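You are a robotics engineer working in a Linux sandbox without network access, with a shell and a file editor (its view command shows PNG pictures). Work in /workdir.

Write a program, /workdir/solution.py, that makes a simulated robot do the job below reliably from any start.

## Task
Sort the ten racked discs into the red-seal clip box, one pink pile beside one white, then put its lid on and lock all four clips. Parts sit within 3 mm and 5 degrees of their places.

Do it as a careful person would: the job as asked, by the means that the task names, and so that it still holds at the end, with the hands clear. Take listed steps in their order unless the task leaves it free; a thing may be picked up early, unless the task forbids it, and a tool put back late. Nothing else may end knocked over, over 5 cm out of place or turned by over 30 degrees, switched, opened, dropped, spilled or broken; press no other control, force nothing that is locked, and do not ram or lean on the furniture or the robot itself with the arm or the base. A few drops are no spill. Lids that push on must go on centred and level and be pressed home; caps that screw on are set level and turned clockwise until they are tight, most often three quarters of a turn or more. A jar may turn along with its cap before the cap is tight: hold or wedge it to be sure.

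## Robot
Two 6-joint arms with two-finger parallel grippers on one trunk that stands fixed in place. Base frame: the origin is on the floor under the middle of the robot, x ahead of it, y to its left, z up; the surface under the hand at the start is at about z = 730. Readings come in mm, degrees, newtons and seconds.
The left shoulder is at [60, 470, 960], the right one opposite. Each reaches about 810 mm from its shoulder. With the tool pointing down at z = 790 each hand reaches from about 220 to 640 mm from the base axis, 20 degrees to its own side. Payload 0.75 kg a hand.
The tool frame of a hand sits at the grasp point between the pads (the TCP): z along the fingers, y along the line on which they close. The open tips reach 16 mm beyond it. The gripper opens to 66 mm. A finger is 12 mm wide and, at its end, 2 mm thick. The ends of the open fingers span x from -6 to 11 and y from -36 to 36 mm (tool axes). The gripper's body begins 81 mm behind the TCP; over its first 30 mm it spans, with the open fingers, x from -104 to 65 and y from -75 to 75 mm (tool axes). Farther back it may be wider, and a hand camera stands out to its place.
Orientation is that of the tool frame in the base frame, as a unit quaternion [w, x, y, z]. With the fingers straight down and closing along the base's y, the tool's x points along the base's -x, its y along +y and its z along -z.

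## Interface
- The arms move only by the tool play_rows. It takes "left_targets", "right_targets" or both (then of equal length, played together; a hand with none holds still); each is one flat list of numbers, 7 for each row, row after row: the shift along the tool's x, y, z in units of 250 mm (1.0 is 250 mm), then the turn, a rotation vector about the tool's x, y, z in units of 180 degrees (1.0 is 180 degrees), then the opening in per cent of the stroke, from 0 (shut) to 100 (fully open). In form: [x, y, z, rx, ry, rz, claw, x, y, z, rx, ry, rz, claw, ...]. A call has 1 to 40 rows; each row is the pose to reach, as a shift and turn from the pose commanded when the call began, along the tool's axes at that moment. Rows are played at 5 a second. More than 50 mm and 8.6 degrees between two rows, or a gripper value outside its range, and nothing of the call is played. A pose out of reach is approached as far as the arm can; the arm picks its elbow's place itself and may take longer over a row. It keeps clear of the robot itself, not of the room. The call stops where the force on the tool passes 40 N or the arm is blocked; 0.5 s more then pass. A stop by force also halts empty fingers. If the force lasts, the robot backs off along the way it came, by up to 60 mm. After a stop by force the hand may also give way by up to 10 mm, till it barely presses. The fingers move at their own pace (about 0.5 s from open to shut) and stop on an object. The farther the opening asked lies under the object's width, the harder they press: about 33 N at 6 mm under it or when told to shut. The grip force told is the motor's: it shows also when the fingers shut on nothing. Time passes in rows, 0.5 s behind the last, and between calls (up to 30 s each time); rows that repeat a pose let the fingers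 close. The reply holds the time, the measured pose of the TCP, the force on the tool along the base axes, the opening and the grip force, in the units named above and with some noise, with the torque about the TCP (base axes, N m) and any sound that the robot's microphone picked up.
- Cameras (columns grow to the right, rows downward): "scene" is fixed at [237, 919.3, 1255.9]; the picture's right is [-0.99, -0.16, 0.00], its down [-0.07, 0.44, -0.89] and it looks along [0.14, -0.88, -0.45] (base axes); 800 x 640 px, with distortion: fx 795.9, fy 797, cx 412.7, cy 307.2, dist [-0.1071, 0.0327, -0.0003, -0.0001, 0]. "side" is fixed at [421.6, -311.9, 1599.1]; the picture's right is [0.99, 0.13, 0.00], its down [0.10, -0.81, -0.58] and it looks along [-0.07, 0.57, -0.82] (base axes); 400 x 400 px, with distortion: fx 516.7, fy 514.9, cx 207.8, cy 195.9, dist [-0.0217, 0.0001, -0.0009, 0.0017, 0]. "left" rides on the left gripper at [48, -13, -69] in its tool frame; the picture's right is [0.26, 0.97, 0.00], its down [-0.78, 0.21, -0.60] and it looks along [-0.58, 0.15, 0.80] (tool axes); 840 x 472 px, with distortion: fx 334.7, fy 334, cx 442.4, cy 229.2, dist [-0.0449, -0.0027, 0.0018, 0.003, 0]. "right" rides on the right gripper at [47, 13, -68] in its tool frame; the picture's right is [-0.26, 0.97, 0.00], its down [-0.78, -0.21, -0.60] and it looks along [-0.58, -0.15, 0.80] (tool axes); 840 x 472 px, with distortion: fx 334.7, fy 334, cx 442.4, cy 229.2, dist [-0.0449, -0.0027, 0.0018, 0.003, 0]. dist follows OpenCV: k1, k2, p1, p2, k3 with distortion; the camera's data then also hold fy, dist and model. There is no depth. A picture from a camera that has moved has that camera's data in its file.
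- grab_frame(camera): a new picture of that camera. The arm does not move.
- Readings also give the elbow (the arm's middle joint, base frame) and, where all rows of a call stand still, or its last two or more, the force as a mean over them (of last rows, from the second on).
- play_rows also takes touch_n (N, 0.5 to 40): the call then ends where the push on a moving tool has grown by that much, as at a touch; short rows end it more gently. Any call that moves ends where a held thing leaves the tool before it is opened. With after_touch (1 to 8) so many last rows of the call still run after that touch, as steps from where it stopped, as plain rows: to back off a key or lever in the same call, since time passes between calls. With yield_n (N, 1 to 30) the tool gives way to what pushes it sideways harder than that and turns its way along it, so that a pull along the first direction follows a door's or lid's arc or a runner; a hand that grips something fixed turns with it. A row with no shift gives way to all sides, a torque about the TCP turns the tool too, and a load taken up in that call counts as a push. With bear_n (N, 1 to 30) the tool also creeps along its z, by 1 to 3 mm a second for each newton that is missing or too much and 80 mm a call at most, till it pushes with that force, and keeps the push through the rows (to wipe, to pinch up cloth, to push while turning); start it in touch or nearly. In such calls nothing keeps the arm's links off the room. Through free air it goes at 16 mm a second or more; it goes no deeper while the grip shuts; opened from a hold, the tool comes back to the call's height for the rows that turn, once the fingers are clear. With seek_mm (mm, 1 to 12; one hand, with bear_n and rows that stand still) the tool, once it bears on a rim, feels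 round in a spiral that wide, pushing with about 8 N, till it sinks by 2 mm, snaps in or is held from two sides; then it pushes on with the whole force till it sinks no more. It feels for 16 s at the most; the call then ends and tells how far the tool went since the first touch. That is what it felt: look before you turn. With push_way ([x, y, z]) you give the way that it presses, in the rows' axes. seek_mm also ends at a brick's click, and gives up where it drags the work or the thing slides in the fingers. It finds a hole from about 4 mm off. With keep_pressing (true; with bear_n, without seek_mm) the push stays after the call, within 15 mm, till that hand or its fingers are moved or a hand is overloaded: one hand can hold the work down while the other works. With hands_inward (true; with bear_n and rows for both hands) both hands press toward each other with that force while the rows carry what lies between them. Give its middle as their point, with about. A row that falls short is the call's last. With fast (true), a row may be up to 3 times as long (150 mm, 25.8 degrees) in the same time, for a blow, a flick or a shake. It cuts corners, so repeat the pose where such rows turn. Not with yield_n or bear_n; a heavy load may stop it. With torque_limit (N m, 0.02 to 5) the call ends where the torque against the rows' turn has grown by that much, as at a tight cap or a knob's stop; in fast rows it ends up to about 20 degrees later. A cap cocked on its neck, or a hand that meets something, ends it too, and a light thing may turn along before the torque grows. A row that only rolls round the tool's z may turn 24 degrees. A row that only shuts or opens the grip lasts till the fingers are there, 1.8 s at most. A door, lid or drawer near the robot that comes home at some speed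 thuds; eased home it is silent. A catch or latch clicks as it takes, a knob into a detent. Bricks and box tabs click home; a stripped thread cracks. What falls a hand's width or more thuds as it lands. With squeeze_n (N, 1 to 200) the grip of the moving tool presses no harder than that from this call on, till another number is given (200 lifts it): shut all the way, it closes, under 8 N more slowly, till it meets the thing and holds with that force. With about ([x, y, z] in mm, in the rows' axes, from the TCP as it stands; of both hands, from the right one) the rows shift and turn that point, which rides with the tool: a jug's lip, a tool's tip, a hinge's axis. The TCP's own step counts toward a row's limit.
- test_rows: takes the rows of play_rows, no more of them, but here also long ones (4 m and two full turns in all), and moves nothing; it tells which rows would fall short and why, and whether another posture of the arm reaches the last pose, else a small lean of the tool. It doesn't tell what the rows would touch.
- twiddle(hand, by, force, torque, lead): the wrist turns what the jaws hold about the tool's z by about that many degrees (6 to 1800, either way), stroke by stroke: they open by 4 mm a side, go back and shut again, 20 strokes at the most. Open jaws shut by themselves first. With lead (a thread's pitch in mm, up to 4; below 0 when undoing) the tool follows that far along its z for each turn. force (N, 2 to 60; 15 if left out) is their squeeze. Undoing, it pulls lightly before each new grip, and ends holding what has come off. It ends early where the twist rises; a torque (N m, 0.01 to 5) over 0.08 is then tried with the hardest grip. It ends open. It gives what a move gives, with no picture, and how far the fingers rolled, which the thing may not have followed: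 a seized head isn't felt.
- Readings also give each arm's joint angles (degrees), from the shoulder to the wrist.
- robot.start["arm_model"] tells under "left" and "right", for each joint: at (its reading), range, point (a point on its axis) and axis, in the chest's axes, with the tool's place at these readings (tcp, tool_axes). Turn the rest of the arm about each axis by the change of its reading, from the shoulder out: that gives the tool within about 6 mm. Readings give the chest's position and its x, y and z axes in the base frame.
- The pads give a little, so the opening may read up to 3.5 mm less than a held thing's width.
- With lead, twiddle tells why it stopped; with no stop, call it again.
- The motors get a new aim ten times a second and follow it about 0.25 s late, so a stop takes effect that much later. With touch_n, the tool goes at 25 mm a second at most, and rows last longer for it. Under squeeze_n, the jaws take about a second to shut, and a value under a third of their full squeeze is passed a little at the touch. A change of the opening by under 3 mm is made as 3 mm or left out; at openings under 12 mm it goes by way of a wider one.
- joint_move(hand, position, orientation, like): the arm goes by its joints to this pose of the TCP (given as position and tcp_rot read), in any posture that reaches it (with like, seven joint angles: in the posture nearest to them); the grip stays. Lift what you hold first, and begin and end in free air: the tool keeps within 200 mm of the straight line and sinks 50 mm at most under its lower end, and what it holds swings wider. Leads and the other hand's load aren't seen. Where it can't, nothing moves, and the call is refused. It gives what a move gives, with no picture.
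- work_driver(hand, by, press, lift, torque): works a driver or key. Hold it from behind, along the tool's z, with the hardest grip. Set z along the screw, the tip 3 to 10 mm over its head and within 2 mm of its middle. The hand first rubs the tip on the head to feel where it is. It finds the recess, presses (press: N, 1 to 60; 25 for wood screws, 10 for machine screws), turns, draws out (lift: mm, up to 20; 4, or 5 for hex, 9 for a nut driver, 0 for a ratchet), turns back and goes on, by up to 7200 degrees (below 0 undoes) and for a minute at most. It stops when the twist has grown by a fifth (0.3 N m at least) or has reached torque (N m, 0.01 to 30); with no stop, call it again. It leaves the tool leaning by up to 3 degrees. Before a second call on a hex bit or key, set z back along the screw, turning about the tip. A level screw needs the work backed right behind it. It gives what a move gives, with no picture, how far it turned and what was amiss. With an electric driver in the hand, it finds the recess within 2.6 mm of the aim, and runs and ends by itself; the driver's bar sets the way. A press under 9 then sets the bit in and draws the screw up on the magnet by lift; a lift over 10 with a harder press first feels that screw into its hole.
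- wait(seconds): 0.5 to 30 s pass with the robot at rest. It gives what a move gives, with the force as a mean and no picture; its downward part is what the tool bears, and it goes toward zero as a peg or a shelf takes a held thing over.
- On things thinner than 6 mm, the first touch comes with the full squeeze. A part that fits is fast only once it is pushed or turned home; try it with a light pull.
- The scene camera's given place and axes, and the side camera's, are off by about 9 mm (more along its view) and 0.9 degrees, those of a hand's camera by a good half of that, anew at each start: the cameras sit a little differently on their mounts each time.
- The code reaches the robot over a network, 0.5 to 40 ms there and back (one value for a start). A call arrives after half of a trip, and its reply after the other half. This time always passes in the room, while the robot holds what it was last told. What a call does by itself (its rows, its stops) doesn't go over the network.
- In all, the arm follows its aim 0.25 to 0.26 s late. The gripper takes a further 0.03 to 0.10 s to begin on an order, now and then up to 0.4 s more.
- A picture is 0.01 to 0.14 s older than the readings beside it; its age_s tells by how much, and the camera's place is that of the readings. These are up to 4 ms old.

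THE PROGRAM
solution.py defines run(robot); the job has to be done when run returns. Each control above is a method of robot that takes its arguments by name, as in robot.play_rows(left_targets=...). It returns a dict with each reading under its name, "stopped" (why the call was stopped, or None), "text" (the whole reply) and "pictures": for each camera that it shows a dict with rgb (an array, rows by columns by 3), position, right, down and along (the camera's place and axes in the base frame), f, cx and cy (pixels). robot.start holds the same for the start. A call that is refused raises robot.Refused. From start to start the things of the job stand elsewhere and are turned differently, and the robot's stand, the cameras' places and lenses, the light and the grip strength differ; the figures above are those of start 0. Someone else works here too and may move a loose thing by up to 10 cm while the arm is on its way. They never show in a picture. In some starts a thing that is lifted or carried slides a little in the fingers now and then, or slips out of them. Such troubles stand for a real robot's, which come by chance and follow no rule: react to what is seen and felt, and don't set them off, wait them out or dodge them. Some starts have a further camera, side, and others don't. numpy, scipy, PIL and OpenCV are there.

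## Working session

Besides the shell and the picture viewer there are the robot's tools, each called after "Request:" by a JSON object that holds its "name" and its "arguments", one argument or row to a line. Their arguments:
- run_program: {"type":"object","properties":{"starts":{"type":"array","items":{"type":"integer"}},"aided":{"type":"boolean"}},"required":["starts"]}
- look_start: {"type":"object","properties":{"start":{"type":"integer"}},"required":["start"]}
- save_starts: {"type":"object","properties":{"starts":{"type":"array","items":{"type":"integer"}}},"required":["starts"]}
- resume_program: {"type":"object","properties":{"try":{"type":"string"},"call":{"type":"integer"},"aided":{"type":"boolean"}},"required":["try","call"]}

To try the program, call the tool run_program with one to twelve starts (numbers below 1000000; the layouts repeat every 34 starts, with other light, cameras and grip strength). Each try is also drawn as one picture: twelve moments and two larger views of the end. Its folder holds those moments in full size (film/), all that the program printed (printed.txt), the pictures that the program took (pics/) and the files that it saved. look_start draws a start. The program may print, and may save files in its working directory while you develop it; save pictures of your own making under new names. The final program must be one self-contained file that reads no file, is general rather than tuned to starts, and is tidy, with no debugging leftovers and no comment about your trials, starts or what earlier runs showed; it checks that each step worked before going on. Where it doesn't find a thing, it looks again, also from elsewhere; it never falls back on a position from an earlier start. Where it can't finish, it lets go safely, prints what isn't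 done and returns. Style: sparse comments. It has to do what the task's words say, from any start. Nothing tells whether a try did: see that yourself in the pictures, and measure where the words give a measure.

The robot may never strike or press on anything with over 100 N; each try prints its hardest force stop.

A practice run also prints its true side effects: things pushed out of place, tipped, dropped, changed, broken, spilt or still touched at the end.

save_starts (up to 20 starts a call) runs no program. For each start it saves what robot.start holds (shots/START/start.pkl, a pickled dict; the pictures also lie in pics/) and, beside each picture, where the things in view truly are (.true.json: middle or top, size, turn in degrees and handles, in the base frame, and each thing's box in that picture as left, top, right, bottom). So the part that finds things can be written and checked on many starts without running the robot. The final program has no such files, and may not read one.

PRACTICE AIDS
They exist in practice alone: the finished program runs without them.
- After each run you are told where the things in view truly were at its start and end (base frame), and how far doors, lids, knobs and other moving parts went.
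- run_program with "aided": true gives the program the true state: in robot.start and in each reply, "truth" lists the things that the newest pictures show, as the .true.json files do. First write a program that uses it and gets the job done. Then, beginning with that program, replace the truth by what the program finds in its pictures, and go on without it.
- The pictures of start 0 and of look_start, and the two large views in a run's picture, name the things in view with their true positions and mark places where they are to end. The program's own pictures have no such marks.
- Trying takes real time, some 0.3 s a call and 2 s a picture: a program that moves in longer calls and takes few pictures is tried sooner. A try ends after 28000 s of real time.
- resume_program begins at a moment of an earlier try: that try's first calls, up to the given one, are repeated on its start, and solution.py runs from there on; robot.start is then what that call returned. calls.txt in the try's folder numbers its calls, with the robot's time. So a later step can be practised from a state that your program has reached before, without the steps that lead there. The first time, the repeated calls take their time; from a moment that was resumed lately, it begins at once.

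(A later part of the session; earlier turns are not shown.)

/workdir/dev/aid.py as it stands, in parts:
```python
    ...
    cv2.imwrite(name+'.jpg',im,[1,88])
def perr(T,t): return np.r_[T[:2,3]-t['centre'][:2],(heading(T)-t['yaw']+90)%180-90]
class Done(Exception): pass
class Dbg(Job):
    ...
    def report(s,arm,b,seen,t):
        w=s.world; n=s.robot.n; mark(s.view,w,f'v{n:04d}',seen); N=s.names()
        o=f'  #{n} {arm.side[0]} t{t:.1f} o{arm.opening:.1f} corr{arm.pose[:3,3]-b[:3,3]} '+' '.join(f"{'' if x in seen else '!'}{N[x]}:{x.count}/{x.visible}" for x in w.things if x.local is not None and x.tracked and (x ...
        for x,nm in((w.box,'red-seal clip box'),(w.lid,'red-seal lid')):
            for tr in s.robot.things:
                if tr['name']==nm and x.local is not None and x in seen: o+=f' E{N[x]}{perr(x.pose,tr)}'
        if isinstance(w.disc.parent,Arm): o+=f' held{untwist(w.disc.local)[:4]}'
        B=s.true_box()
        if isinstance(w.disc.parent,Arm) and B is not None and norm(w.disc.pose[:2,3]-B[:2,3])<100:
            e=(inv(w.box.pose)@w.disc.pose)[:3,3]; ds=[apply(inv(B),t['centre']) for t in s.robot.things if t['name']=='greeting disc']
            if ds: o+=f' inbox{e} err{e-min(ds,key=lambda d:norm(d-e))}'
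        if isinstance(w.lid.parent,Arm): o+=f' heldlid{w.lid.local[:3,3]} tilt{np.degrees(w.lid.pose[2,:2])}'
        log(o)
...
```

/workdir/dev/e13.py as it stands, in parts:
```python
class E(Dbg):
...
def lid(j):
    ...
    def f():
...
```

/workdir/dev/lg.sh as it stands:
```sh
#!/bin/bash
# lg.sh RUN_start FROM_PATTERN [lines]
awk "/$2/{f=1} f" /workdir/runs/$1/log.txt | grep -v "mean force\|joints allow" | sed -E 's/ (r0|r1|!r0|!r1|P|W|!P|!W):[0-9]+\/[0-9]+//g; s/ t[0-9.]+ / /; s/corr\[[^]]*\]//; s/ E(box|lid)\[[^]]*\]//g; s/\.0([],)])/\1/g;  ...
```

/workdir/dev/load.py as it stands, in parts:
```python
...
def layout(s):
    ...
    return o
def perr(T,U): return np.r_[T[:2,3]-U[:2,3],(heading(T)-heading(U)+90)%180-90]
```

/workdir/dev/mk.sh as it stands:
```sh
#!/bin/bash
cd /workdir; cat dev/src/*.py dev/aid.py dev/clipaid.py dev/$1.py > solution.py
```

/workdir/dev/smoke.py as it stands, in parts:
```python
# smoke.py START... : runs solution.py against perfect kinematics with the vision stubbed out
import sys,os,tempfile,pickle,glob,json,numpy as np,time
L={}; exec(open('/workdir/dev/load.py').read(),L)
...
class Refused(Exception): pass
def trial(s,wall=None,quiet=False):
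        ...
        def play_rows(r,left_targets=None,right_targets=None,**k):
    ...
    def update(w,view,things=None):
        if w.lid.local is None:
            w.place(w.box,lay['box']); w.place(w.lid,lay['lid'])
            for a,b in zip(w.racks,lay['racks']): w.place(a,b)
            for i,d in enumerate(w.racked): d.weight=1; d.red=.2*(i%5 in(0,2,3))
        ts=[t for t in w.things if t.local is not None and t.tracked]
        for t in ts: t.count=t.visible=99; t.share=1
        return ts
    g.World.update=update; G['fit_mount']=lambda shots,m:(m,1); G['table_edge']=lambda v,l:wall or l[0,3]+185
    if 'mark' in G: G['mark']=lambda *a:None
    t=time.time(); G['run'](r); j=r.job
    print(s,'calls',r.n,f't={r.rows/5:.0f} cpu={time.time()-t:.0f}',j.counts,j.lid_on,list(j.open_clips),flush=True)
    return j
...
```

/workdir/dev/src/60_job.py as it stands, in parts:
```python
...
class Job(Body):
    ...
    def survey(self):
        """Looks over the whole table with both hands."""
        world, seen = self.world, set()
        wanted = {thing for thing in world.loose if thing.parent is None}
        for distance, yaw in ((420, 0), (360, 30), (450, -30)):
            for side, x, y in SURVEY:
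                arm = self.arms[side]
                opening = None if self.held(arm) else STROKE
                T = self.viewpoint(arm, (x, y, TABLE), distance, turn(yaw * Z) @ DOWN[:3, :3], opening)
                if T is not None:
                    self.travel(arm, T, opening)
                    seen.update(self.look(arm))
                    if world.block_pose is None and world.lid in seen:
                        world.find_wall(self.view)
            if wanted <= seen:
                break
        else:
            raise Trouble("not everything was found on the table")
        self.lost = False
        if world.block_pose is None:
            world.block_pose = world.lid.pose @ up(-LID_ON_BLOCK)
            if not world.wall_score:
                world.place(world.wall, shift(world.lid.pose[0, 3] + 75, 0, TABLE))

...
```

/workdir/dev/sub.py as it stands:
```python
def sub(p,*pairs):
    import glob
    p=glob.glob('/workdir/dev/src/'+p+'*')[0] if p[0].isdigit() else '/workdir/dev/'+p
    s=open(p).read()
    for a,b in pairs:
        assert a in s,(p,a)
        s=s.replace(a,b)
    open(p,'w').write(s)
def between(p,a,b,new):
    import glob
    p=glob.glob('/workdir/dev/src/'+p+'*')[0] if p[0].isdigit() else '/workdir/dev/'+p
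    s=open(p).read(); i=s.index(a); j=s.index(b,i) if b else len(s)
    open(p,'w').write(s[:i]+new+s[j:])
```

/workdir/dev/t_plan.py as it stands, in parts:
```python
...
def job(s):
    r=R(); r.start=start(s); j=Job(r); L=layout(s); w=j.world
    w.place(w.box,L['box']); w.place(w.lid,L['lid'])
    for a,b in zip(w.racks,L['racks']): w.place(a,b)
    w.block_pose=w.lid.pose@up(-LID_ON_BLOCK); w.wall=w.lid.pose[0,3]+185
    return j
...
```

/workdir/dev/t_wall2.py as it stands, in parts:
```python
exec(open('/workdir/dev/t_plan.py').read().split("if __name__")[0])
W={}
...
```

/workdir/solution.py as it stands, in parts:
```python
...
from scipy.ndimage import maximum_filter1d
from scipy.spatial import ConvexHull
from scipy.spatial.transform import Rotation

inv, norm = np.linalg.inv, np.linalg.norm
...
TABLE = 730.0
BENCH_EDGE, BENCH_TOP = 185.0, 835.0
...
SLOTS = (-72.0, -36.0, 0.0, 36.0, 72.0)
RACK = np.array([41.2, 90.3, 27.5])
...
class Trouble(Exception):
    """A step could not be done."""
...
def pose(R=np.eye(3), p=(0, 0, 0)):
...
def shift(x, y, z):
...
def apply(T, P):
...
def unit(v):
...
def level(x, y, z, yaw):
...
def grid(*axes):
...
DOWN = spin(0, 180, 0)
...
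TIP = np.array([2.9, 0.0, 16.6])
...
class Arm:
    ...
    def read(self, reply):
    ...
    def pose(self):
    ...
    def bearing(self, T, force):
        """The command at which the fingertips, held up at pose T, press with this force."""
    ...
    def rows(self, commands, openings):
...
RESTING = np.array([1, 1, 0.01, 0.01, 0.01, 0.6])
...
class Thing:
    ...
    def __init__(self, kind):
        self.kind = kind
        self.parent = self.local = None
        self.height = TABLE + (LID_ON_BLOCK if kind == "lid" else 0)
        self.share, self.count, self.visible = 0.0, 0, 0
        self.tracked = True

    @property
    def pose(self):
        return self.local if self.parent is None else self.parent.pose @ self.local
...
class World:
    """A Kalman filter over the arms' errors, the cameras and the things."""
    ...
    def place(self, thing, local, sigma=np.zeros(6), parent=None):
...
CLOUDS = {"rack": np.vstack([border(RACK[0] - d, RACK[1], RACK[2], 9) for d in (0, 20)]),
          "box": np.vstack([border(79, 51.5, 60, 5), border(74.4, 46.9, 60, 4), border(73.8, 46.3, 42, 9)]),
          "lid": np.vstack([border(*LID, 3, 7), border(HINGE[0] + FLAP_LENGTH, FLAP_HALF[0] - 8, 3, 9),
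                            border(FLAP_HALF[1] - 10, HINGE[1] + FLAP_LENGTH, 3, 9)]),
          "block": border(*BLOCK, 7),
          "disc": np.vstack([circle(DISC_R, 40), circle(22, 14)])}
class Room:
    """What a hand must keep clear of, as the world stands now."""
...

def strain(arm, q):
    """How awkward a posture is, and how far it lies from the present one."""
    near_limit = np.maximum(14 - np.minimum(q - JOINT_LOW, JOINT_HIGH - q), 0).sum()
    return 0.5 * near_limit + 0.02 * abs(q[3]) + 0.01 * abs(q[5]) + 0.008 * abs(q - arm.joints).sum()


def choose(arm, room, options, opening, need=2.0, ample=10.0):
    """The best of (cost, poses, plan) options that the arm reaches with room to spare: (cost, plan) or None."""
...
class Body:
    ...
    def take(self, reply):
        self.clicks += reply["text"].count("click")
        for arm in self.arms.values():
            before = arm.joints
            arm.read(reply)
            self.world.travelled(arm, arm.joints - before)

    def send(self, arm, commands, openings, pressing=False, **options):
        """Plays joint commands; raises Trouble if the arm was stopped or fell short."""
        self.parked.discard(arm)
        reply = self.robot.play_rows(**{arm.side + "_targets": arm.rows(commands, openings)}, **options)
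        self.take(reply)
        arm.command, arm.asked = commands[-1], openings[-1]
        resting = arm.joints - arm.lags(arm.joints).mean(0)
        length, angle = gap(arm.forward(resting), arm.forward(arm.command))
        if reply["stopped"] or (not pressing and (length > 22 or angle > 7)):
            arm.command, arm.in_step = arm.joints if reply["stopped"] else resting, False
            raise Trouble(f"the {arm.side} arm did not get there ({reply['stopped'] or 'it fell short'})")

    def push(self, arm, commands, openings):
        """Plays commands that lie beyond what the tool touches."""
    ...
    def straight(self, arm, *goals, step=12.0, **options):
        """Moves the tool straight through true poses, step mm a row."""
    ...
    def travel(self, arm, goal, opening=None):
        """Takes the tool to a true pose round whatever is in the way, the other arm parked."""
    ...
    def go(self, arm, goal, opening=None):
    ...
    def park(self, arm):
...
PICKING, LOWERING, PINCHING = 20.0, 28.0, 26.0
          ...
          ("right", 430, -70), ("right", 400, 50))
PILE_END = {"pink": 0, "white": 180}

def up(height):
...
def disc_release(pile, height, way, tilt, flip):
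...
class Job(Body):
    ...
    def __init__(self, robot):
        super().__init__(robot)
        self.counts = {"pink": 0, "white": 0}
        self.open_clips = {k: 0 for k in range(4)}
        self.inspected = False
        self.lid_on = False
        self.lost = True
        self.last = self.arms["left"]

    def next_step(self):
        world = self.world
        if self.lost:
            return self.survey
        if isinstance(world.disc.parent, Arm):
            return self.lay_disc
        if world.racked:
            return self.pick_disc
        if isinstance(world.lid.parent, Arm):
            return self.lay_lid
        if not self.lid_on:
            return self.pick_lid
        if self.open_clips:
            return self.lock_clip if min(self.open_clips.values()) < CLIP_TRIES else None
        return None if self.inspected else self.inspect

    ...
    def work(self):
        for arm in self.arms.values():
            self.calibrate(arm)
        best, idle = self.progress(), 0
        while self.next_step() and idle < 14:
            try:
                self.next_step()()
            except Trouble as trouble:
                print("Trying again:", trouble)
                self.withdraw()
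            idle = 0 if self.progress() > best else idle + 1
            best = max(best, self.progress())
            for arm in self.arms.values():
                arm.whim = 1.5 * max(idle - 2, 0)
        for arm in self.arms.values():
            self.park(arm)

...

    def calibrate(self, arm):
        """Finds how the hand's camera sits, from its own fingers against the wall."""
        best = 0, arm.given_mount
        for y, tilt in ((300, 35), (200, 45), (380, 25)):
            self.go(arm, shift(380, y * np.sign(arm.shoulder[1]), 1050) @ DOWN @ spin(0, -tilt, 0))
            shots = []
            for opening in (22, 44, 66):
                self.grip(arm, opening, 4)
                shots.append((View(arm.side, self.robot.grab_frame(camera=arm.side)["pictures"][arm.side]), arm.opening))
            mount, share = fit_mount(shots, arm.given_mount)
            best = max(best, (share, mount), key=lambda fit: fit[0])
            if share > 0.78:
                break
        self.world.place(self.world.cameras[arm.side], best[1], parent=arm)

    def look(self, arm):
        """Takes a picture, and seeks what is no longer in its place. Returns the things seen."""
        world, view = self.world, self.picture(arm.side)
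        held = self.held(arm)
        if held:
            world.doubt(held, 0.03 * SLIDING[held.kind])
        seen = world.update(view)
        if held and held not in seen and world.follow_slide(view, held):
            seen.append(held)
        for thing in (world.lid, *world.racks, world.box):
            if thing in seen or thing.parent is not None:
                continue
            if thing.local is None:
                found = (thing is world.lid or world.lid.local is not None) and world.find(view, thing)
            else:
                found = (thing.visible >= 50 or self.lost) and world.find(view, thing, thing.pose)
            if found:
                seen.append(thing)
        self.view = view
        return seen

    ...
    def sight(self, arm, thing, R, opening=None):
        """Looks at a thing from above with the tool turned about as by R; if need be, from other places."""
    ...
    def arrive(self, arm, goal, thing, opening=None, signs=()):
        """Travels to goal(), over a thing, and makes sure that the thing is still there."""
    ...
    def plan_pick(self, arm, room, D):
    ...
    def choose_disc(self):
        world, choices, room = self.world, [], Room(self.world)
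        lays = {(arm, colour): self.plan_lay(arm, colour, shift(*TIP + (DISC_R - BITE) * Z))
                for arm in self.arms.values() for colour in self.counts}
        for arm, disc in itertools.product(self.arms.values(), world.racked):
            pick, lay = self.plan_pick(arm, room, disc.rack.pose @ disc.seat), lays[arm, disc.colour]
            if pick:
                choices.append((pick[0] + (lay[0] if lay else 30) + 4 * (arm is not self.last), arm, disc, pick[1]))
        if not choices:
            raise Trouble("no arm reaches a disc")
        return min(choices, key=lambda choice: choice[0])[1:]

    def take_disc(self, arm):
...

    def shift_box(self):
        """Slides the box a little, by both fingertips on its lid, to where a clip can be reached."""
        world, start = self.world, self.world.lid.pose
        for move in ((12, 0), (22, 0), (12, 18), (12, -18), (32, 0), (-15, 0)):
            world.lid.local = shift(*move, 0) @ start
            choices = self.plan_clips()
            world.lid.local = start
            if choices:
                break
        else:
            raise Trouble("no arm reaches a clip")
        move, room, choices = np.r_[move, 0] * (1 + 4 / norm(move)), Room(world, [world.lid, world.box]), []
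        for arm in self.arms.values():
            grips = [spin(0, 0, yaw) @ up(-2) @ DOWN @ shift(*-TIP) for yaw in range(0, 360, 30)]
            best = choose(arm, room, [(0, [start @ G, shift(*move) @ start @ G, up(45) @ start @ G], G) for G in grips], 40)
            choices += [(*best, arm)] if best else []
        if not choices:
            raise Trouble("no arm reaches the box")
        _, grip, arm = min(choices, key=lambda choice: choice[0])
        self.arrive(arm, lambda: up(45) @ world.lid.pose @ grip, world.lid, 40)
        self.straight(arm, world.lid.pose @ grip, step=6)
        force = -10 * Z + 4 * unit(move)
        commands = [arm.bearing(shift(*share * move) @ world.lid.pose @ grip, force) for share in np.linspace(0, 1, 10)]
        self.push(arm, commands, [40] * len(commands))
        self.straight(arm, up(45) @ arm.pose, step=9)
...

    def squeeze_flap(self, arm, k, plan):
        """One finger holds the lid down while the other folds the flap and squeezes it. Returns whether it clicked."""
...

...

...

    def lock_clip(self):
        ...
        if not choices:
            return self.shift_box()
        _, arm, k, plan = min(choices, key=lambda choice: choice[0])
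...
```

```bash
cd /workdir; cat > /tmp/e.py <<'EOF'
exec(open('/workdir/dev/sub.py').read())
sub('00',('from scipy.spatial import ConvexHull\n','from scipy.spatial import ConvexHull, distance_matrix\n'))
sub('30',('''        self.tracked = True

''','''        self.tracked = True
        self.slid = np.zeros(3)

'''))
sub('40',('''def strain(arm, q):''','''def crowded(world, thing):
    """Whether a rack, or the lid with the box under it, all but touches something else."""
    own = apply(thing.pose, CLOUDS["box" if thing is world.lid else "rack"])[:, :2]
    others = [apply(t.pose, CLOUDS[t.kind]) for t in world.loose if t is not thing and t.parent is None]
    others = np.vstack([*others, apply(world.block_pose, CLOUDS["block"])])
    return own[:, 0].min() < BENCH_EDGE + 4 or distance_matrix(own, others[:, :2]).min() < 6


def strain(arm, q):'''))
sub('50',('''        reply = self.robot.play_rows(**{arm.side + "_targets": arm.rows(commands, openings)}, **options)
''','''        try:
            reply = self.robot.play_rows(**{arm.side + "_targets": arm.rows(commands, openings)})
        except self.robot.Refused as refusal:
            raise Trouble(f"a move was refused ({refusal})") from None
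'''),('pressing=False, **options):','pressing=False):'))
sub('60',('''PILE_END = {''','''SLIDES = sorted(grid((-37, -30, -22, -12, 0, 12, 22, 30, 37), (-18, 0, 18), (0,)), key=norm)[1:]
PILE_END = {'''),
('''        self.counts = {"pink": 0, "white": 0}
''','''        self.uncalibrated = list(self.arms.values())
        self.counts = {"pink": 0, "white": 0}
'''),
('''        if self.lost:
            return self.survey
''','''        if self.uncalibrated:
            return self.calibrate
        if self.lost:
            return self.survey
'''),
('''        for arm in self.arms.values():
            self.calibrate(arm)
        best, idle''','''        best, idle'''),
('''        for arm in self.arms.values():
            self.park(arm)

    def withdraw''','''        self.finish()

    def finish(self):
        for arm in sorted(self.arms.values(), key=lambda arm: not self.held(arm)):
            for step in (self.set_down, self.park):
                with contextlib.suppress(Trouble):
                    step(arm)
        missing = 2 * len(SLOTS) - sum(self.counts.values())
        if missing:
            print(f"Not done: {missing} of the discs are not on their piles.")
        if not self.lid_on:
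            print("Not done: the lid is not on the box.")
        if self.open_clips:
            print(f"Not done: {len(self.open_clips)} of the clips are not locked.")

    def set_down(self, arm):
        """Lowers what the hand still holds to a free spot on the table and lets it go."""
        held, options = self.held(arm), []
        if not held:
            return
        for x, y, yaw, flip in grid(range(260, 561, 60), range(-300, 481, 60), range(0, 360, 90), (0, 180)):
            spot = level(x, y, TABLE, yaw)
            T = (spot @ up(10) if held.kind == "lid" else disc_release(spot, 2, 0, 40, flip)) @ inv(held.local)
            options.append((0, [T, up(70) @ T], T))
        best = choose(arm, self.room(arm), options, PINCHING, need=1, ample=2)
        if not best:
            raise Trouble("there is no free spot on the table")
        self.travel(arm, up(70) @ best[1])
        self.straight(arm, best[1], step=6)
        self.grip(arm, PINCHING)
        self.world.place(held, held.pose)
        self.straight(arm, up(70) @ arm.pose)

    def withdraw'''),
('''    def calibrate(self, arm):
        """Finds how the hand's camera sits, from its own fingers against the wall."""
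        best = 0''','''    def calibrate(self):
        """Finds how a hand's camera sits, from its own fingers against the wall."""
        arm = self.uncalibrated[0]
        best = 0'''),
('''best[1], parent=arm)
''','''best[1], parent=arm)
        self.uncalibrated.remove(arm)
'''),
('''if thing in seen or thing.parent is not None:''','''if thing in seen or thing.parent is not None or not thing.tracked:'''),
('''        wanted = {thing for thing in world.loose if thing.parent is None}
''','''        wanted = {world.box, world.lid, *(disc.rack for disc in world.racked)}
        wanted = {thing for thing in wanted if thing.parent is None and thing.tracked}
'''),
('''    # Discs

''','''    def slide(self, thing, reachable):
        """Slides a thing a little, by both fingertips on its top, to where reachable() holds."""
        world, start = self.world, thing.local
        for move in SLIDES:
            move = move + 4 * unit(move)
            thing.local = shift(*move) @ start
            allowed = (thing is world.lid or norm(thing.slid + move) < 43) and not crowded(world, thing)
            thing.local = shift(*move - 4 * unit(move)) @ start
            helps = allowed and reachable()
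            thing.local = start
            if helps:
                break
        else:
            raise Trouble(f"no arm reaches far enough at the {thing.kind}")
        spots = [(0, 0, -2)] if thing is world.lid else [(0, y, RACK[2]) for y in (-18, 18, -54, 54)]
        grips = [level(*spot, yaw) @ DOWN @ shift(*-TIP) for spot in spots for yaw in range(0, 360, 30)]
        options = [(0, [start @ G, shift(*move) @ start @ G, up(45) @ start @ G], G) for G in grips]
        room = Room(world, [thing, *(t for t in world.loose if t.parent is thing)])
        choices = [(*best, arm) for arm in self.arms.values() if (best := choose(arm, room, options, 40))]
        if not choices:
            raise Trouble(f"no arm reaches the {thing.kind}")
        _, grip, arm = min(choices, key=lambda choice: choice[0])
        self.arrive(arm, lambda: up(45) @ thing.pose @ grip, thing, 40)
        start, force = thing.pose, -10 * Z + 4 * unit(move)
        self.straight(arm, start @ grip, step=6)
        commands = [arm.bearing(shift(*share * move) @ start @ grip, force) for share in np.linspace(0, 1, 10)]
        self.push(arm, commands, [40] * len(commands))
        self.straight(arm, up(45) @ arm.pose, step=9)
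        world.place(thing, shift(*move) @ start, 6 * RESTING)
        self.sight(arm, thing, arm.pose[:3, :3])
        thing.slid += thing.pose[:3, 3] - start[:3, 3]

    # Discs

'''),
('''        if not choices:
            raise Trouble("no arm reaches a disc")
        return min(choices, key=lambda choice: choice[0])[1:]
''','''        return choices and min(choices, key=lambda choice: choice[0])[1:]

    def within_reach(self, rack):
        room = Room(self.world)
        return all(any(self.plan_pick(arm, room, rack.pose @ disc.seat) for arm in self.arms.values())
                   for disc in self.world.racked if disc.rack is rack)
'''),
('''        world = self.world
        arm, disc, plan = self.choose_disc()
''','''        world, choice = self.world, self.choose_disc()
        if not choice:
            rack = world.racked[0].rack
            return self.slide(rack, lambda: self.within_reach(rack))
        arm, disc, plan = choice
'''),
('''return self.shift_box()''','''return self.slide(world.lid, self.plan_clips)'''))
between('60','    def shift_box','    def squeeze_flap','')
sub('load.py',('def perr(','WALL=[635,635,685,685,585,585,585,535,585,585,635,635,635,585,585,585,585,585,685,585,585,585,585,585,585,585,585,685,635,735,635,585,585,585]\ndef perr('))
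sub('t_plan.py',('w.wall=w.lid.pose[0,3]+185','w.wall.local=shift(WALL[s%34],0,TABLE)'))
sub('smoke.py',("G['table_edge']=lambda v,l:wall or l[0,3]+185","g.World.find_wall=lambda w,v:(w.place(w.wall,g.shift(wall or L['WALL'][s%34],0,730)),setattr(w,'wall_score',9)); G['flap_haze']=lambda *a:0."),
("list(j.open_clips),flush","list(j.open_clips),[t.slid[:2].round() for t in j.world.loose if t.slid.any()],flush"))
EOF
python3 /tmp/e.py; cat dev/src/*.py > solution.py; (python3 dev/smoke.py 11 19 7 26 0 > /tmp/a.txt 2>&1 &  python3 dev/smoke.py 6 31 20 22 27 > /tmp/b.txt 2>&1; wait; cat /tmp/a.txt /tmp/b.txt | cut -c1-200)
```

```text
11 calls 383 t=470 cpu=7 {'pink': 6, 'white': 4} True [] [array([-41.,   0.])]
19 calls 385 t=484 cpu=7 {'pink': 6, 'white': 4} True [] [array([16.,  0.]), array([16.,  0.])]
7 calls 367 t=476 cpu=7 {'pink': 6, 'white': 4} True [] [array([-26.,   0.])]
26 calls 379 t=481 cpu=7 {'pink': 6, 'white': 4} True [] [array([-26.,   0.])]
0 calls 357 t=438 cpu=6 {'pink': 6, 'white': 4} True [] []
6 calls 350 t=422 cpu=6 {'pink': 6, 'white': 4} True [] []
31 calls 347 t=420 cpu=6 {'pink': 6, 'white': 4} True [] []
20 calls 361 t=454 cpu=6 {'pink': 6, 'white': 4} True [] []
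22 calls 370 t=480 cpu=6 {'pink': 6, 'white': 4} True [] []
27 calls 398 t=523 cpu=6 {'pink': 6, 'white': 4} True [] []
```

```bash
cd /workdir; dev/mk.sh full; python3 dev/smoke.py 3 | cut -c1-200; ls runs/036_start5 | grep -v "^[lsv][0-9]" | tr '\n' ' '; cat runs/036_start5/printed.txt | head -30 | cut -c1-300
```

```text
3 calls 367 t=461 cpu=6 {'pink': 6, 'white': 4} True [] []
calls.txt film film.png log.txt pics printed.txt solution.py 
```

Request:
{"name": "run_program", "arguments": {
  "starts": [11,19,7,26,0,21],
  "aided": true
}}

```text
start 11: the program ran to its end; ended at 415 s after 324 calls; force stops 0; side effects: none; picture: runs/042_start11/film.png
truly, at the start (base frame, mm): red-seal clip box middle [365.0, 33.0, 760.0], turned 25.0 degrees; greeting disc middle [292.0, 302.0, 775.0], turned -111.0 degrees; greeting disc middle [325.0, 289.0, 775.0], turned -111.0 degrees; greeting disc middle [359.0, 276.0, 775.0], turned -111.0 degrees; greeting disc middle [392.0, 263.0, 775.0], turned -111.0 degrees; greeting disc middle [426.0, 250.0, 775.0], turned -111.0 degrees; greeting disc middle [434.0, -159.0, 775.0], turned -88.0 degrees; greeting disc middle [470.0, -157.0, 775.0], turned -88.0 degrees; greeting disc middle [506.0, -156.0, 775.0], turned -88.0 degrees; greeting disc middle [542.0, -154.0, 775.0], turned -88.0 degrees; greeting disc middle [578.0, -153.0, 775.0], turned -88.0 degrees; red-seal lid middle [542.0, 19.0, 776.0], turned -93.0 degrees; red lid four-dot clip middle [477.0, 22.0, 780.0], turned to 0.0 degrees (shut 90.0, open 0.0); disc rack middle [359.0, 276.0, 744.0], turned -111.0 degrees; red lid three-dot clip middle [546.0, 111.0, 780.0], turned to 0.0 degrees (shut 90.0, open 0.0); lid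 block middle [542.0, 19.0, 752.0], turned -93.0 degrees
truly, at the end (base frame, mm): red-seal clip box middle [364.0, 33.0, 760.0], turned 25.0 degrees; greeting disc middle [397.0, 49.0, 736.0], turned -73.0 degrees; greeting disc middle [332.0, 16.0, 735.0], turned -57.0 degrees; greeting disc middle [396.0, 49.0, 735.0], turned -72.0 degrees; greeting disc middle [396.0, 49.0, 733.0], turned -73.0 degrees; greeting disc middle [332.0, 17.0, 733.0], turned -57.0 degrees; greeting disc middle [332.0, 16.0, 736.0], turned -58.0 degrees; greeting disc middle [397.0, 48.0, 737.0], turned -73.0 degrees; greeting disc middle [332.0, 16.0, 737.0], turned -58.0 degrees; greeting disc middle [397.0, 48.0, 739.0], turned -73.0 degrees; greeting disc middle [546.0, -155.0, 775.0], turned -88.0 degrees; red-seal lid middle [542.0, 19.0, 776.0], turned -93.0 degrees; disc rack middle [474.0, -158.0, 744.0], turned -88.0 degrees; red lid one-dot clip middle [537.0, -73.0, 780.0], turned to 0.0 degrees (shut 90.0, open 0.0); red lid four-dot clip middle [477.0, 22.0, 780.0], turned to 0.0 degrees (shut 90.0, open 0.0); lid block middle [542.0, 19.0, 752.0], turned -93.0 degrees
truly, parts that move: red lid four-dot clip turns from 90 (shut) to 0 (open) degrees: 0 at the start, 0 to 0 on the way, 0 at the end; red lid three-dot clip turns from 90 (shut) to 0 (open) degrees: 0 at the start, 0 to 0 on the way, 0 at the end; red lid one-dot clip turns from 90 (shut) to 0 (open) degrees: 0 at the start, 0 to 0 on the way, 0 at the end; red lid two-dot clip turns from 90 (shut) to 0 (open) degrees: 0 at the start, 0 to 0 on the way, 0 at the end
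Trying again: no arm reaches far enough at the rack
Trying again: no arm reaches far enough at the rack
Trying again: no arm reaches far enough at the rack
Trying again: no arm reaches far enough at the rack
Trying again: no arm reaches far enough at the rack
Trying again: no arm reaches far enough at the rack

start 19: the program ran to its end; ended at 670 s after 464 calls; force stops 2, the hardest at 40 N; side effects: greeting pink is still touched; picture: runs/042_start19/film.png
truly, at the start (base frame, mm): red-seal clip box middle [318.0, 47.0, 760.0], turned -7.0 degrees; greeting disc middle [223.0, 238.0, 775.0], turned -91.0 degrees; greeting disc middle [259.0, 238.0, 775.0], turned -91.0 degrees; greeting disc middle [295.0, 237.0, 775.0], turned -91.0 degrees; greeting disc middle [331.0, 236.0, 775.0], turned -91.0 degrees; greeting disc middle [367.0, 235.0, 775.0], turned -91.0 degrees; greeting disc middle [389.0, -159.0, 775.0], turned -110.0 degrees; greeting disc middle [423.0, -171.0, 775.0], turned -110.0 degrees; greeting disc middle [457.0, -184.0, 775.0], turned -110.0 degrees; greeting disc middle [490.0, -196.0, 775.0], turned -110.0 degrees; greeting disc middle [524.0, -208.0, 775.0], turned -110.0 degrees; red-seal lid middle [494.0, 68.0, 776.0], turned -85.0 degrees; red lid four-dot clip middle [429.0, 62.0, 780.0], turned to 0.0 degrees (shut 90.0, open 0.0); red lid three-dot clip middle [485.0, 160.0, 780.0], turned to 0.0 degrees (shut 90.0, open 0.0); disc rack middle [295.0, 237.0, 744.0], turned -91.0 degrees; red lid one-dot clip middle [503.0, -24.0, 780.0], turned to 0.0 degrees (shut 90.0, open 0.0)
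truly, at the end (base frame, mm): red-seal clip box middle [278.0, 56.0, 760.0], turned -12.0 degrees; greeting disc middle [243.0, 66.0, 736.0], turned -94.0 degrees; greeting disc middle [313.0, 48.0, 733.0], turned -110.0 degrees; greeting disc middle [244.0, 59.0, 735.0], turned -95.0 degrees; greeting disc middle [245.0, 63.0, 733.0], turned -92.0 degrees; greeting disc middle [313.0, 48.0, 735.0], turned -109.0 degrees; greeting disc middle [313.0, 47.0, 736.0], turned -109.0 degrees; greeting disc middle [243.0, 63.0, 737.0], turned -95.0 degrees; greeting disc middle [313.0, 46.0, 737.0], turned -109.0 degrees; greeting disc middle [243.0, 63.0, 739.0], turned -95.0 degrees; greeting disc middle [299.0, 26.0, 941.0], turned 168.0 degrees; red-seal lid middle [494.0, 68.0, 776.0], turned -85.0 degrees; disc rack middle [292.0, 67.0, 804.0], turned 76.0 degrees; red lid four-dot clip middle [429.0, 62.0, 780.0], turned to 0.0 degrees (shut 90.0, open 0.0); red lid one-dot clip middle [503.0, -24.0, 780.0], turned to 0.0 degrees (shut 90.0, open 0.0); disc rack middle [310.0, 236.0, 744.0], turned -93.0 degrees
truly, parts that move: red lid four-dot clip turns from 90 (shut) to 0 (open) degrees: 0 at the start, 0 to 0 on the way, 0 at the end; red lid three-dot clip turns from 90 (shut) to 0 (open) degrees: 0 at the start, 0 to 0 on the way, 0 at the end; red lid one-dot clip turns from 90 (shut) to 0 (open) degrees: 0 at the start, 0 to 0 on the way, 0 at the end; red lid two-dot clip turns from 90 (shut) to 0 (open) degrees: 0 at the start, 0 to 0 on the way, 0 at the end
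Trying again: the left arm did not get there (it fell short)
Trying again: the left arm did not get there (it fell short)
Trying again: the left arm did not get there (it fell short)
Trying again: the right arm did not get there (stopped in row 6 (right hand): the force on the tool passed its limit at 40 N (the readings are from after the stop); the commanded pose is now the measured one)
Trying again: the box is not where it was
Trying again: the right arm did not get there (stopped in row 7 (right hand): the force on the tool passed its limit at 40 N (the readings are from after the stop); the commanded pose is now the measured one)

start 7: the program ran to its end; ended at 700 s after 495 calls; force stops 0; side effects: none; picture: runs/042_start7/film.png
truly, at the start (base frame, mm): red-seal clip box middle [284.0, 128.0, 760.0], turned -117.0 degrees; greeting disc middle [242.0, 355.0, 775.0], turned -107.0 degrees; greeting disc middle [276.0, 344.0, 775.0], turned -107.0 degrees; greeting disc middle [310.0, 333.0, 775.0], turned -107.0 degrees; greeting disc middle [345.0, 323.0, 775.0], turned -107.0 degrees; greeting disc middle [379.0, 312.0, 775.0], turned -107.0 degrees; greeting disc middle [328.0, -128.0, 775.0], turned -83.0 degrees; greeting disc middle [364.0, -124.0, 775.0], turned -83.0 degrees; greeting disc middle [400.0, -119.0, 775.0], turned -83.0 degrees; greeting disc middle [436.0, -115.0, 775.0], turned -83.0 degrees; greeting disc middle [471.0, -111.0, 775.0], turned -83.0 degrees; red-seal lid middle [457.0, 100.0, 776.0], turned -82.0 degrees; red lid three-dot clip middle [443.0, 191.0, 780.0], turned to 0.0 degrees (shut 90.0, open 0.0); disc rack middle [310.0, 333.0, 744.0], turned -107.0 degrees; red lid four-dot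 clip middle [393.0, 90.0, 780.0], turned to 0.0 degrees (shut 90.0, open 0.0); red lid one-dot clip middle [470.0, 8.0, 780.0], turned to 0.0 degrees (shut 90.0, open 0.0)
truly, at the end (base frame, mm): red-seal clip box middle [277.0, 127.0, 760.0], turned -115.0 degrees; greeting disc middle [290.0, 158.0, 733.0], turned -31.0 degrees; greeting disc middle [262.0, 95.0, 734.0], turned -17.0 degrees; greeting disc middle [290.0, 158.0, 736.0], turned 164.0 degrees; greeting disc middle [290.0, 158.0, 734.0], turned 164.0 degrees; greeting disc middle [262.0, 95.0, 733.0], turned 149.0 degrees; greeting disc middle [262.0, 95.0, 736.0], turned -47.0 degrees; greeting disc middle [289.0, 159.0, 737.0], turned -2.0 degrees; greeting disc middle [262.0, 95.0, 737.0], turned -47.0 degrees; greeting disc middle [290.0, 158.0, 739.0], turned 12.0 degrees; greeting disc middle [288.0, 154.0, 740.0], turned 152.0 degrees; red-seal lid middle [277.0, 128.0, 792.0], turned -115.0 degrees; disc rack middle [307.0, 335.0, 744.0], turned -107.0 degrees; red lid three-dot clip middle [312.0, 203.0, 785.0], turned to 90.0 degrees (shut 90.0, open 0.0); red lid four-dot clip middle [227.0, 151.0, 785.0], turned to 90.0 degrees (shut 90.0, open 0.0)
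truly, parts that move: red lid three-dot clip turns from 90 (shut) to 0 (open) degrees: 0 at the start, 0 to 90 on the way, 90 at the end; red lid four-dot clip turns from 90 (shut) to 0 (open) degrees: 0 at the start, 0 to 90 on the way, 90 at the end; red lid one-dot clip turns from 90 (shut) to 0 (open) degrees: 0 at the start, 0 to 90 on the way, 90 at the end; red lid two-dot clip turns from 90 (shut) to 0 (open) degrees: 0 at the start, 0 to 90 on the way, 90 at the end
Trying again: the disc was lost from sight
Trying again: the disc was lost from sight
Trying again: the disc was lost from sight
Trying again: the disc was lost from sight
Trying again: the disc was lost from sight

start 26: the program ran to its end; ended at 885 s after 596 calls; force stops 0; side effects: none; picture: runs/042_start26/film.png
truly, at the start (base frame, mm): red-seal clip box middle [340.0, 207.0, 760.0], turned 117.0 degrees; greeting disc middle [258.0, 397.0, 775.0], turned -87.0 degrees; greeting disc middle [294.0, 398.0, 775.0], turned -87.0 degrees; greeting disc middle [330.0, 400.0, 775.0], turned -87.0 degrees; greeting disc middle [366.0, 402.0, 775.0], turned -87.0 degrees; greeting disc middle [402.0, 403.0, 775.0], turned -87.0 degrees; greeting disc middle [372.0, -50.0, 775.0], turned -88.0 degrees; greeting disc middle [408.0, -49.0, 775.0], turned -88.0 degrees; greeting disc middle [444.0, -48.0, 775.0], turned -88.0 degrees; greeting disc middle [480.0, -47.0, 775.0], turned -88.0 degrees; greeting disc middle [516.0, -46.0, 775.0], turned -88.0 degrees; red-seal lid middle [513.0, 184.0, 776.0], turned -108.0 degrees; disc rack middle [444.0, -48.0, 744.0], turned -88.0 degrees; red lid one-dot clip middle [485.0, 96.0, 780.0], turned to 0.0 degrees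 (shut 90.0, open 0.0); red lid four-dot clip middle [451.0, 204.0, 780.0], turned to 0.0 degrees (shut 90.0, open 0.0); red lid three-dot clip middle [541.0, 272.0, 780.0], turned to 0.0 degrees (shut 90.0, open 0.0)
truly, at the end (base frame, mm): red-seal clip box middle [331.0, 213.0, 760.0], turned 119.0 degrees; greeting disc middle [311.0, 241.0, 736.0], turned -143.0 degrees; greeting disc middle [346.0, 181.0, 734.0], turned -158.0 degrees; greeting disc middle [312.0, 241.0, 733.0], turned -143.0 degrees; greeting disc middle [311.0, 241.0, 734.0], turned -143.0 degrees; greeting disc middle [346.0, 181.0, 733.0], turned -158.0 degrees; greeting disc middle [343.0, 179.0, 736.0], turned 22.0 degrees; greeting disc middle [311.0, 241.0, 737.0], turned -161.0 degrees; greeting disc middle [345.0, 180.0, 737.0], turned 7.0 degrees; greeting disc middle [310.0, 238.0, 739.0], turned 174.0 degrees; greeting disc middle [312.0, 239.0, 740.0], turned 64.0 degrees; red-seal lid middle [331.0, 213.0, 792.0], turned -61.0 degrees; red lid four-dot clip middle [282.0, 187.0, 785.0], turned to 90.0 degrees (shut 90.0, open 0.0); red lid one-dot clip middle [371.0, 141.0, 785.0], turned to 90.0 degrees (shut 90.0, open 0.0); red lid three-dot clip middle [291.0, 286.0, 785.0], turned to 90.0 degrees (shut 90.0, open 0.0); red lid two-dot clip middle [379.0, 240.0, 785.0], turned to 90.0 degrees (shut 90.0, open 0.0)
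truly, parts that move: red lid one-dot clip turns from 90 (shut) to 0 (open) degrees: 0 at the start, 0 to 90 on the way, 90 at the end; red lid four-dot clip turns from 90 (shut) to 0 (open) degrees: 0 at the start, 0 to 90 on the way, 90 at the end; red lid three-dot clip turns from 90 (shut) to 0 (open) degrees: 0 at the start, 0 to 90 on the way, 90 at the end; red lid two-dot clip turns from 90 (shut) to 0 (open) degrees: 0 at the start, -15 to 90 on the way, 90 at the end
Trying again: the lid is not seated
Trying again: the lid is not seated
Trying again: a clip did not click
Trying again: a clip did not click
Trying again: a clip did not click
Trying again: a clip did not click

start 0: the program ran to its end; ended at 577 s after 418 calls; force stops 1, the hardest at 40 N; side effects: none; picture: runs/042_start0/film.png
truly, at the start (base frame, mm): red-seal clip box middle [394.0, 158.0, 760.0], turned -133.0 degrees; greeting disc middle [428.0, 398.0, 775.0], turned -115.0 degrees; greeting disc middle [461.0, 383.0, 775.0], turned -115.0 degrees; greeting disc middle [494.0, 368.0, 775.0], turned -115.0 degrees; greeting disc middle [526.0, 353.0, 775.0], turned -115.0 degrees; greeting disc middle [559.0, 338.0, 775.0], turned -115.0 degrees; greeting disc middle [327.0, -4.0, 775.0], turned -90.0 degrees; greeting disc middle [363.0, -4.0, 775.0], turned -90.0 degrees; greeting disc middle [399.0, -4.0, 775.0], turned -90.0 degrees; greeting disc middle [435.0, -5.0, 775.0], turned -90.0 degrees; greeting disc middle [471.0, -5.0, 775.0], turned -90.0 degrees; red-seal lid middle [564.0, 180.0, 776.0], turned -96.0 degrees; disc rack middle [399.0, -4.0, 744.0], turned -90.0 degrees; disc rack middle [494.0, 368.0, 744.0], turned -115.0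 degrees; red lid one-dot clip middle [554.0, 88.0, 780.0], turned to 0.0 degrees (shut 90.0, open 0.0); red lid four-dot clip middle [500.0, 187.0, 780.0], turned to 0.0 degrees (shut 90.0, open 0.0)
truly, at the end (base frame, mm): red-seal clip box middle [393.0, 168.0, 760.0], turned -117.0 degrees; greeting disc middle [413.0, 198.0, 733.0], turned 149.0 degrees; greeting disc middle [372.0, 141.0, 734.0], turned 143.0 degrees; greeting disc middle [413.0, 198.0, 734.0], turned 147.0 degrees; greeting disc middle [413.0, 198.0, 736.0], turned 147.0 degrees; greeting disc middle [373.0, 141.0, 737.0], turned 8.0 degrees; greeting disc middle [373.0, 141.0, 733.0], turned -22.0 degrees; greeting disc middle [414.0, 198.0, 737.0], turned -38.0 degrees; greeting disc middle [374.0, 140.0, 736.0], turned -38.0 degrees; greeting disc middle [410.0, 198.0, 739.0], turned -32.0 degrees; greeting disc middle [411.0, 196.0, 740.0], turned -20.0 degrees; red-seal lid middle [392.0, 168.0, 792.0], turned -117.0 degrees; red lid three-dot clip middle [430.0, 241.0, 785.0], turned to 90.0 degrees (shut 90.0, open 0.0); red lid four-dot clip middle [343.0, 194.0, 785.0], turned to 90.0 degrees (shut 90.0, open 0.0); disc rack middle [491.0, 369.0, 744.0], turned -114.0 degrees
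truly, parts that move: red lid one-dot clip turns from 90 (shut) to 0 (open) degrees: 0 at the start, 0 to 90 on the way, 90 at the end; red lid four-dot clip turns from 90 (shut) to 0 (open) degrees: 0 at the start, 0 to 90 on the way, 90 at the end; red lid three-dot clip turns from 90 (shut) to 0 (open) degrees: 0 at the start, 0 to 90 on the way, 90 at the end; red lid two-dot clip turns from 90 (shut) to 0 (open) degrees: 0 at the start, 0 to 90 on the way, 90 at the end

start 21: the program ran to its end; ended at 725 s after 487 calls; force stops 0; side effects: none; picture: runs/042_start21/film.png
truly, at the start (base frame, mm): red-seal clip box middle [311.0, 50.0, 760.0], turned 148.0 degrees; greeting disc middle [349.0, 252.0, 775.0], turned -111.0 degrees; greeting disc middle [382.0, 239.0, 775.0], turned -111.0 degrees; greeting disc middle [416.0, 226.0, 775.0], turned -111.0 degrees; greeting disc middle [449.0, 213.0, 775.0], turned -111.0 degrees; greeting disc middle [483.0, 199.0, 775.0], turned -111.0 degrees; greeting disc middle [339.0, -179.0, 775.0], turned -64.0 degrees; greeting disc middle [371.0, -163.0, 775.0], turned -64.0 degrees; greeting disc middle [404.0, -147.0, 775.0], turned -64.0 degrees; greeting disc middle [436.0, -131.0, 775.0], turned -64.0 degrees; greeting disc middle [468.0, -115.0, 775.0], turned -64.0 degrees; red-seal lid middle [489.0, 40.0, 776.0], turned -91.0 degrees; red lid four-dot clip middle [424.0, 42.0, 780.0], turned to 0.0 degrees (shut 90.0, open 0.0); red lid three-dot clip middle [491.0, 133.0, 780.0], turned to 0.0 degrees (shut 90.0, open 0.0); disc rack middle [416.0, 226.0, 744.0], turned -111.0 degrees; lid block middle [489.0, 40.0, 752.0], turned -91.0 degrees
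truly, at the end (base frame, mm): red-seal clip box middle [317.0, 62.0, 760.0], turned 146.0 degrees; greeting disc middle [288.0, 81.0, 736.0], turned -117.0 degrees; greeting disc middle [346.0, 41.0, 735.0], turned -131.0 degrees; greeting disc middle [288.0, 80.0, 734.0], turned -117.0 degrees; greeting disc middle [288.0, 80.0, 733.0], turned -117.0 degrees; greeting disc middle [346.0, 41.0, 733.0], turned -131.0 degrees; greeting disc middle [345.0, 40.0, 737.0], turned -89.0 degrees; greeting disc middle [287.0, 79.0, 739.0], turned -162.0 degrees; greeting disc middle [346.0, 41.0, 736.0], turned -89.0 degrees; greeting disc middle [287.0, 78.0, 737.0], turned -162.0 degrees; greeting disc middle [291.0, 79.0, 740.0], turned -158.0 degrees; red-seal lid middle [317.0, 62.0, 792.0], turned -34.0 degrees; disc rack middle [416.0, 226.0, 744.0], turned -111.0 degrees
truly, parts that move: red lid four-dot clip turns from 90 (shut) to 0 (open) degrees: 0 at the start, 0 to 90 on the way, 90 at the end; red lid three-dot clip turns from 90 (shut) to 0 (open) degrees: 0 at the start, 0 to 90 on the way, 90 at the end; red lid one-dot clip turns from 90 (shut) to 0 (open) degrees: 0 at the start, 0 to 90 on the way, 90 at the end; red lid two-dot clip turns from 90 (shut) to 0 (open) degrees: 0 at the start, 0 to 90 on the way, 90 at the end
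Trying again: a clip did not click
Trying again: a clip did not click
Trying again: a clip did not click
Trying again: a clip did not click
Not done: 1 of the clips are not locked.
```

```bash
cd /workdir; for s in 11 19 7 26 0 21; do grep -m1 "pick_disc" runs/042_start$s/log.txt | cut -c1-60; done; grep -n "^==\|TROUBLE\|stopped" runs/042_start11/log.txt | tail -16 | cut -c1-120; echo; grep  "^==\|TROUBLE\|stopped" runs/042_start19/log.txt | tail -22 | cut -c1-120
```

```text
== #30 pick_disc t=47 wall=627,22,-1.2,s7 0.03 0.22 0.21 0.0
== #30 pick_disc t=47 wall=605,65,-1.1,s5 0.04 0.24 0.22 0.0
== #30 pick_disc t=46 wall=544,101,2.0,s7 0.05 0.25 0.00 0.0
== #30 pick_disc t=47 wall=601,187,-1.1,s5 0.04 0.23 0.23 0.
== #30 pick_disc t=44 wall=631,164,-0.1,s6 0.02 0.21 0.21 0.
== #30 pick_disc t=43 wall=587,37,-0.1,s6 0.02 0.21 0.20 0.0
122:== #300 lay_disc t=380 wall=625,22,-0.8,s7 0.21 0.01
130:== #316 pick_disc t=401 wall=626,22,-0.8,s7 0.21
133:== #323 pick_disc t=413 wall=626,22,-0.8,s7 0.21
134:TROUBLE no arm reaches far enough at the rack
135:== #324 pick_disc t=415 wall=626,22,-0.8,s7 0.21
136:TROUBLE no arm reaches far enough at the rack
137:== #324 pick_disc t=415 wall=626,22,-0.8,s7 0.21
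138:TROUBLE no arm reaches far enough at the rack
139:== #324 pick_disc t=415 wall=626,22,-0.8,s7 0.21
140:TROUBLE no arm reaches far enough at the rack
141:== #324 pick_disc t=415 wall=626,22,-0.8,s7 0.21
142:TROUBLE no arm reaches far enough at the rack
143:== #324 pick_disc t=415 wall=626,22,-0.8,s7 0.21
144:TROUBLE no arm reaches far enough at the rack
145:== #324 pick_disc t=415 wall=626,22,-0.8,s7 0.21
146:TROUBLE no arm reaches far enough at the rack

== #188 pick_disc t=246 wall=602,65,-0.8,s5 0.21 0.00 0.19 0.01 0.20 0.00
== #203 lay_disc t=263 wall=602,65,-0.8,s5 0.00 0.19 0.01 0.20 0.00 0.21
== #221 pick_disc t=286 wall=602,65,-0.8,s5 0.00 0.19 0.01 0.20 0.00
== #238 lay_disc t=310 wall=601,65,-0.9,s5 0.20 0.18 0.00 0.01 0.19
== #257 pick_disc t=335 wall=601,65,-0.9,s5 0.20 0.18 0.00 0.01
== #274 lay_disc t=354 wall=601,65,-0.9,s5 0.19 0.01 0.01 0.18
== #293 pick_disc t=381 wall=601,65,-0.9,s5 0.19 0.01 0.01
== #308 lay_disc t=398 wall=601,65,-0.9,s5 0.20 0.00 0.00
== #327 pick_disc t=422 wall=600,65,-1.0,s5 0.20 0.00
== #344 lay_disc t=442 wall=600,65,-1.0,s5 0.20 0.00
== #361 pick_disc t=465 wall=600,65,-1.0,s5 0.20
== #378 lay_disc t=489 wall=600,65,-1.0,s5 0.19
   #389 play_rows stopped in row 6 (right hand): the force on the tool passed its limit at 40 N (the readings are from a
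TROUBLE the right arm did not get there (stopped in row 6 (right hand): the force on the tool passed its limit at 40 N (
== #389 lay_disc t=516 wall=600,65,-1.0,s5 0.19
TROUBLE the box is not where it was
== #400 survey t=539 wall=600,65,-1.0,s5 0.19
== #442 lay_disc t=622 wall=601,65,-0.9,s5 0.19
   #453 play_rows stopped in row 7 (right hand): the force on the tool passed its limit at 40 N (the readings are from a
TROUBLE the right arm did not get there (stopped in row 7 (right hand): the force on the tool passed its limit at 40 N (
== #453 lay_disc t=647 wall=601,65,-0.9,s5 0.19
TROUBLE the box is not where it was
```

```bash
cd /workdir; cat > /tmp/t.py <<'EOF'
exec(open('/workdir/dev/rep.py').read())
for s in (11,19,7,26,0,21):
    run=f'042_start{s}'; L=layout(s); o=f'{s} '
    ns=sorted(int(f[-8:-4]) for f in glob.glob(f'/workdir/runs/{run}/s0*.pkl'))
    for n in (30,[n for n in ns if n>250][0]):
        j=step(run,n); w=j.world
        er=[min((perr(r.pose,R) for R in L['racks']),key=norm) for r in w.racks]
        o+=f' | wall {w.wall.pose[0,3]-WALL[s]:.0f} lid {perr(w.lid.pose,L["lid"])} r {er[0]} {er[1]}'
    print(o)
EOF
python3 /tmp/t.py 2>&1 | sed 's/  */ /g'; dev/lg.sh 042_start19 "#361 pick" 14
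```

```text
Traceback (most recent call last):
 File "/tmp/t.py", line 7, in <module>
 er=[min((perr(r.pose,R) for R in L['racks']),key=norm) for r in w.racks]
 ~~~^^^^^^^^^^^^^^^^^^^^^^^^^^^^^^^^^^^^^^^^^^^^^^^
 File "/tmp/t.py", line 7, in <genexpr>
 er=[min((perr(r.pose,R) for R in L['racks']),key=norm) for r in w.racks]
 ~~~~^^^^^^^^^^
 File "<string>", line 35, in perr
IndexError: only integers, slices (`:`), ellipsis (`...`), numpy.newaxis (`None`) and integer or boolean arrays are valid indices
== #361 pick_disc t=465 
 #363 r o20.5 box:61/94 disc:37/38
 #367 r o20.5 !box:16/36 disc:36/38
 #371 r o20.5 disc:38/38
 #378 r o0.2 box:53/89 disc:31/31 held[ 1.4 -0.1 41.1 -0.1]
== #378 lay_disc t=489 
 plan pink (np.float64(7.79865311987277), (0, 8, 0))
 #380 r o0.2 !box:43/123 lid:60/60 disc:28/31 held[ 1.3 -0.1 41.2 0. ] inbox[ 53.5 -1.5 121.8] err[ 0.1 -0.6 -1.2]
 #382 r o0.2 !box:61/125 lid:80/80 disc:31/31 held[ 1.2 -0.2 41.1 0.2] inbox[-13.3 26.3 154. ] err[ 0.4 0.6 -1. ]
 #384 r o0.2 !box:55/111 disc:31/31 held[ 1.2 -0.3 41.1 0.3] inbox[ 30.8 43.2 219.2] err[ 0.2 -0.2 -0.8]
 #386 r o0.2 box:70/115 lid:81/81 disc:31/31 held[ 1.2 -0.3 41. 0.4] inbox[-34.1 79.6 282.2] err[ 1. 1.1 -0.8]
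 #388 r o0.2 !box:44/123 lid:55/55 disc:31/31 held[ 1.2 -0.4 41. 0.5] inbox[ 52.2 -2.5 122. ] err[ 0.6 -0.2 -1. ]
 #389 play_rows stopped in row 6 (right hand): the force on the tool passed its limit at 40 N (the readings are from after the stop); the commanded pose is now the measured one ['stops so far: 1, the 
TROUBLE the right arm did not get there (stopped in row 6 (right hand): the force on the tool passed its limit at 40 N (the readings are from after the stop); the commanded pose is now the measured on
```

```bash
cd /workdir; sed -i 's/^def perr(T,t):/def terr(T,t):/; s/E{N\[x\]}{perr(/E{N[x]}{terr(/' dev/aid.py; python3 /tmp/t.py 2>&1 | sed 's/  */ /g'; cd runs/042_start19; python3 ../../dev/tile.py 0.6 2 0.8 v0363.jpg v0371.jpg v0378.jpg v0380.jpg
```

```text
11 | wall -8 lid [-6.5 -7.5 -0.8] r [-1.1 -3.2 -1.2] [-10.1 -6.7 -0.7] | wall -10 lid [-6.9 -6.7 -0.7] r [-4.2 -2.5 -1.6] [-9.7 -6.6 -0.5]
19 | wall 20 lid [ 6.8 -1.1 0.1] r [ 8.2 0.2 -0.6] [ 5.4 -0.3 -0.1] | wall 16 lid [ 2.6 -1.1 0.4] r [13.8 -1.1 -1.8] [ 2.3 -2.4 0.3]
7 | wall 9 lid [ 3.4 -2.1 0.2] r [ 5. -1. -0.6] [ 4. -1.1 -0. ] | wall 10 lid [ 4.6 -1. 0.1] r [2.3 1.8 0.3] [ 4.1 -0.6 -0.2]
26 | wall 16 lid [4.3 4.7 0.4] r [ 5.6 5.6 -0.3] [5.9 5.4 0.1] | wall 16 lid [5. 3. 0.7] r [ 3.5 2.7 -0.3] [5.6 3.1 0.2]
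0 | wall -4 lid [-1.4 -1.3 -0.4] r [-0.6 -0.2 0.2] [-0.5 -0.8 -0.4] | wall -3 lid [ 0.3 -1.1 -0.4] r [-1.4 -0.1 0.6] [ 0.4 -1.5 -0.1]
21 | wall 2 lid [ 4.8 2.4 -0.3] r [ 5. 1.9 -0.4] [4.7 3. 0.3] | wall 1 lid [ 4.7 0.8 -0.1] r [4.3 0.1 0.1] [5.1 0.8 0.4]
```

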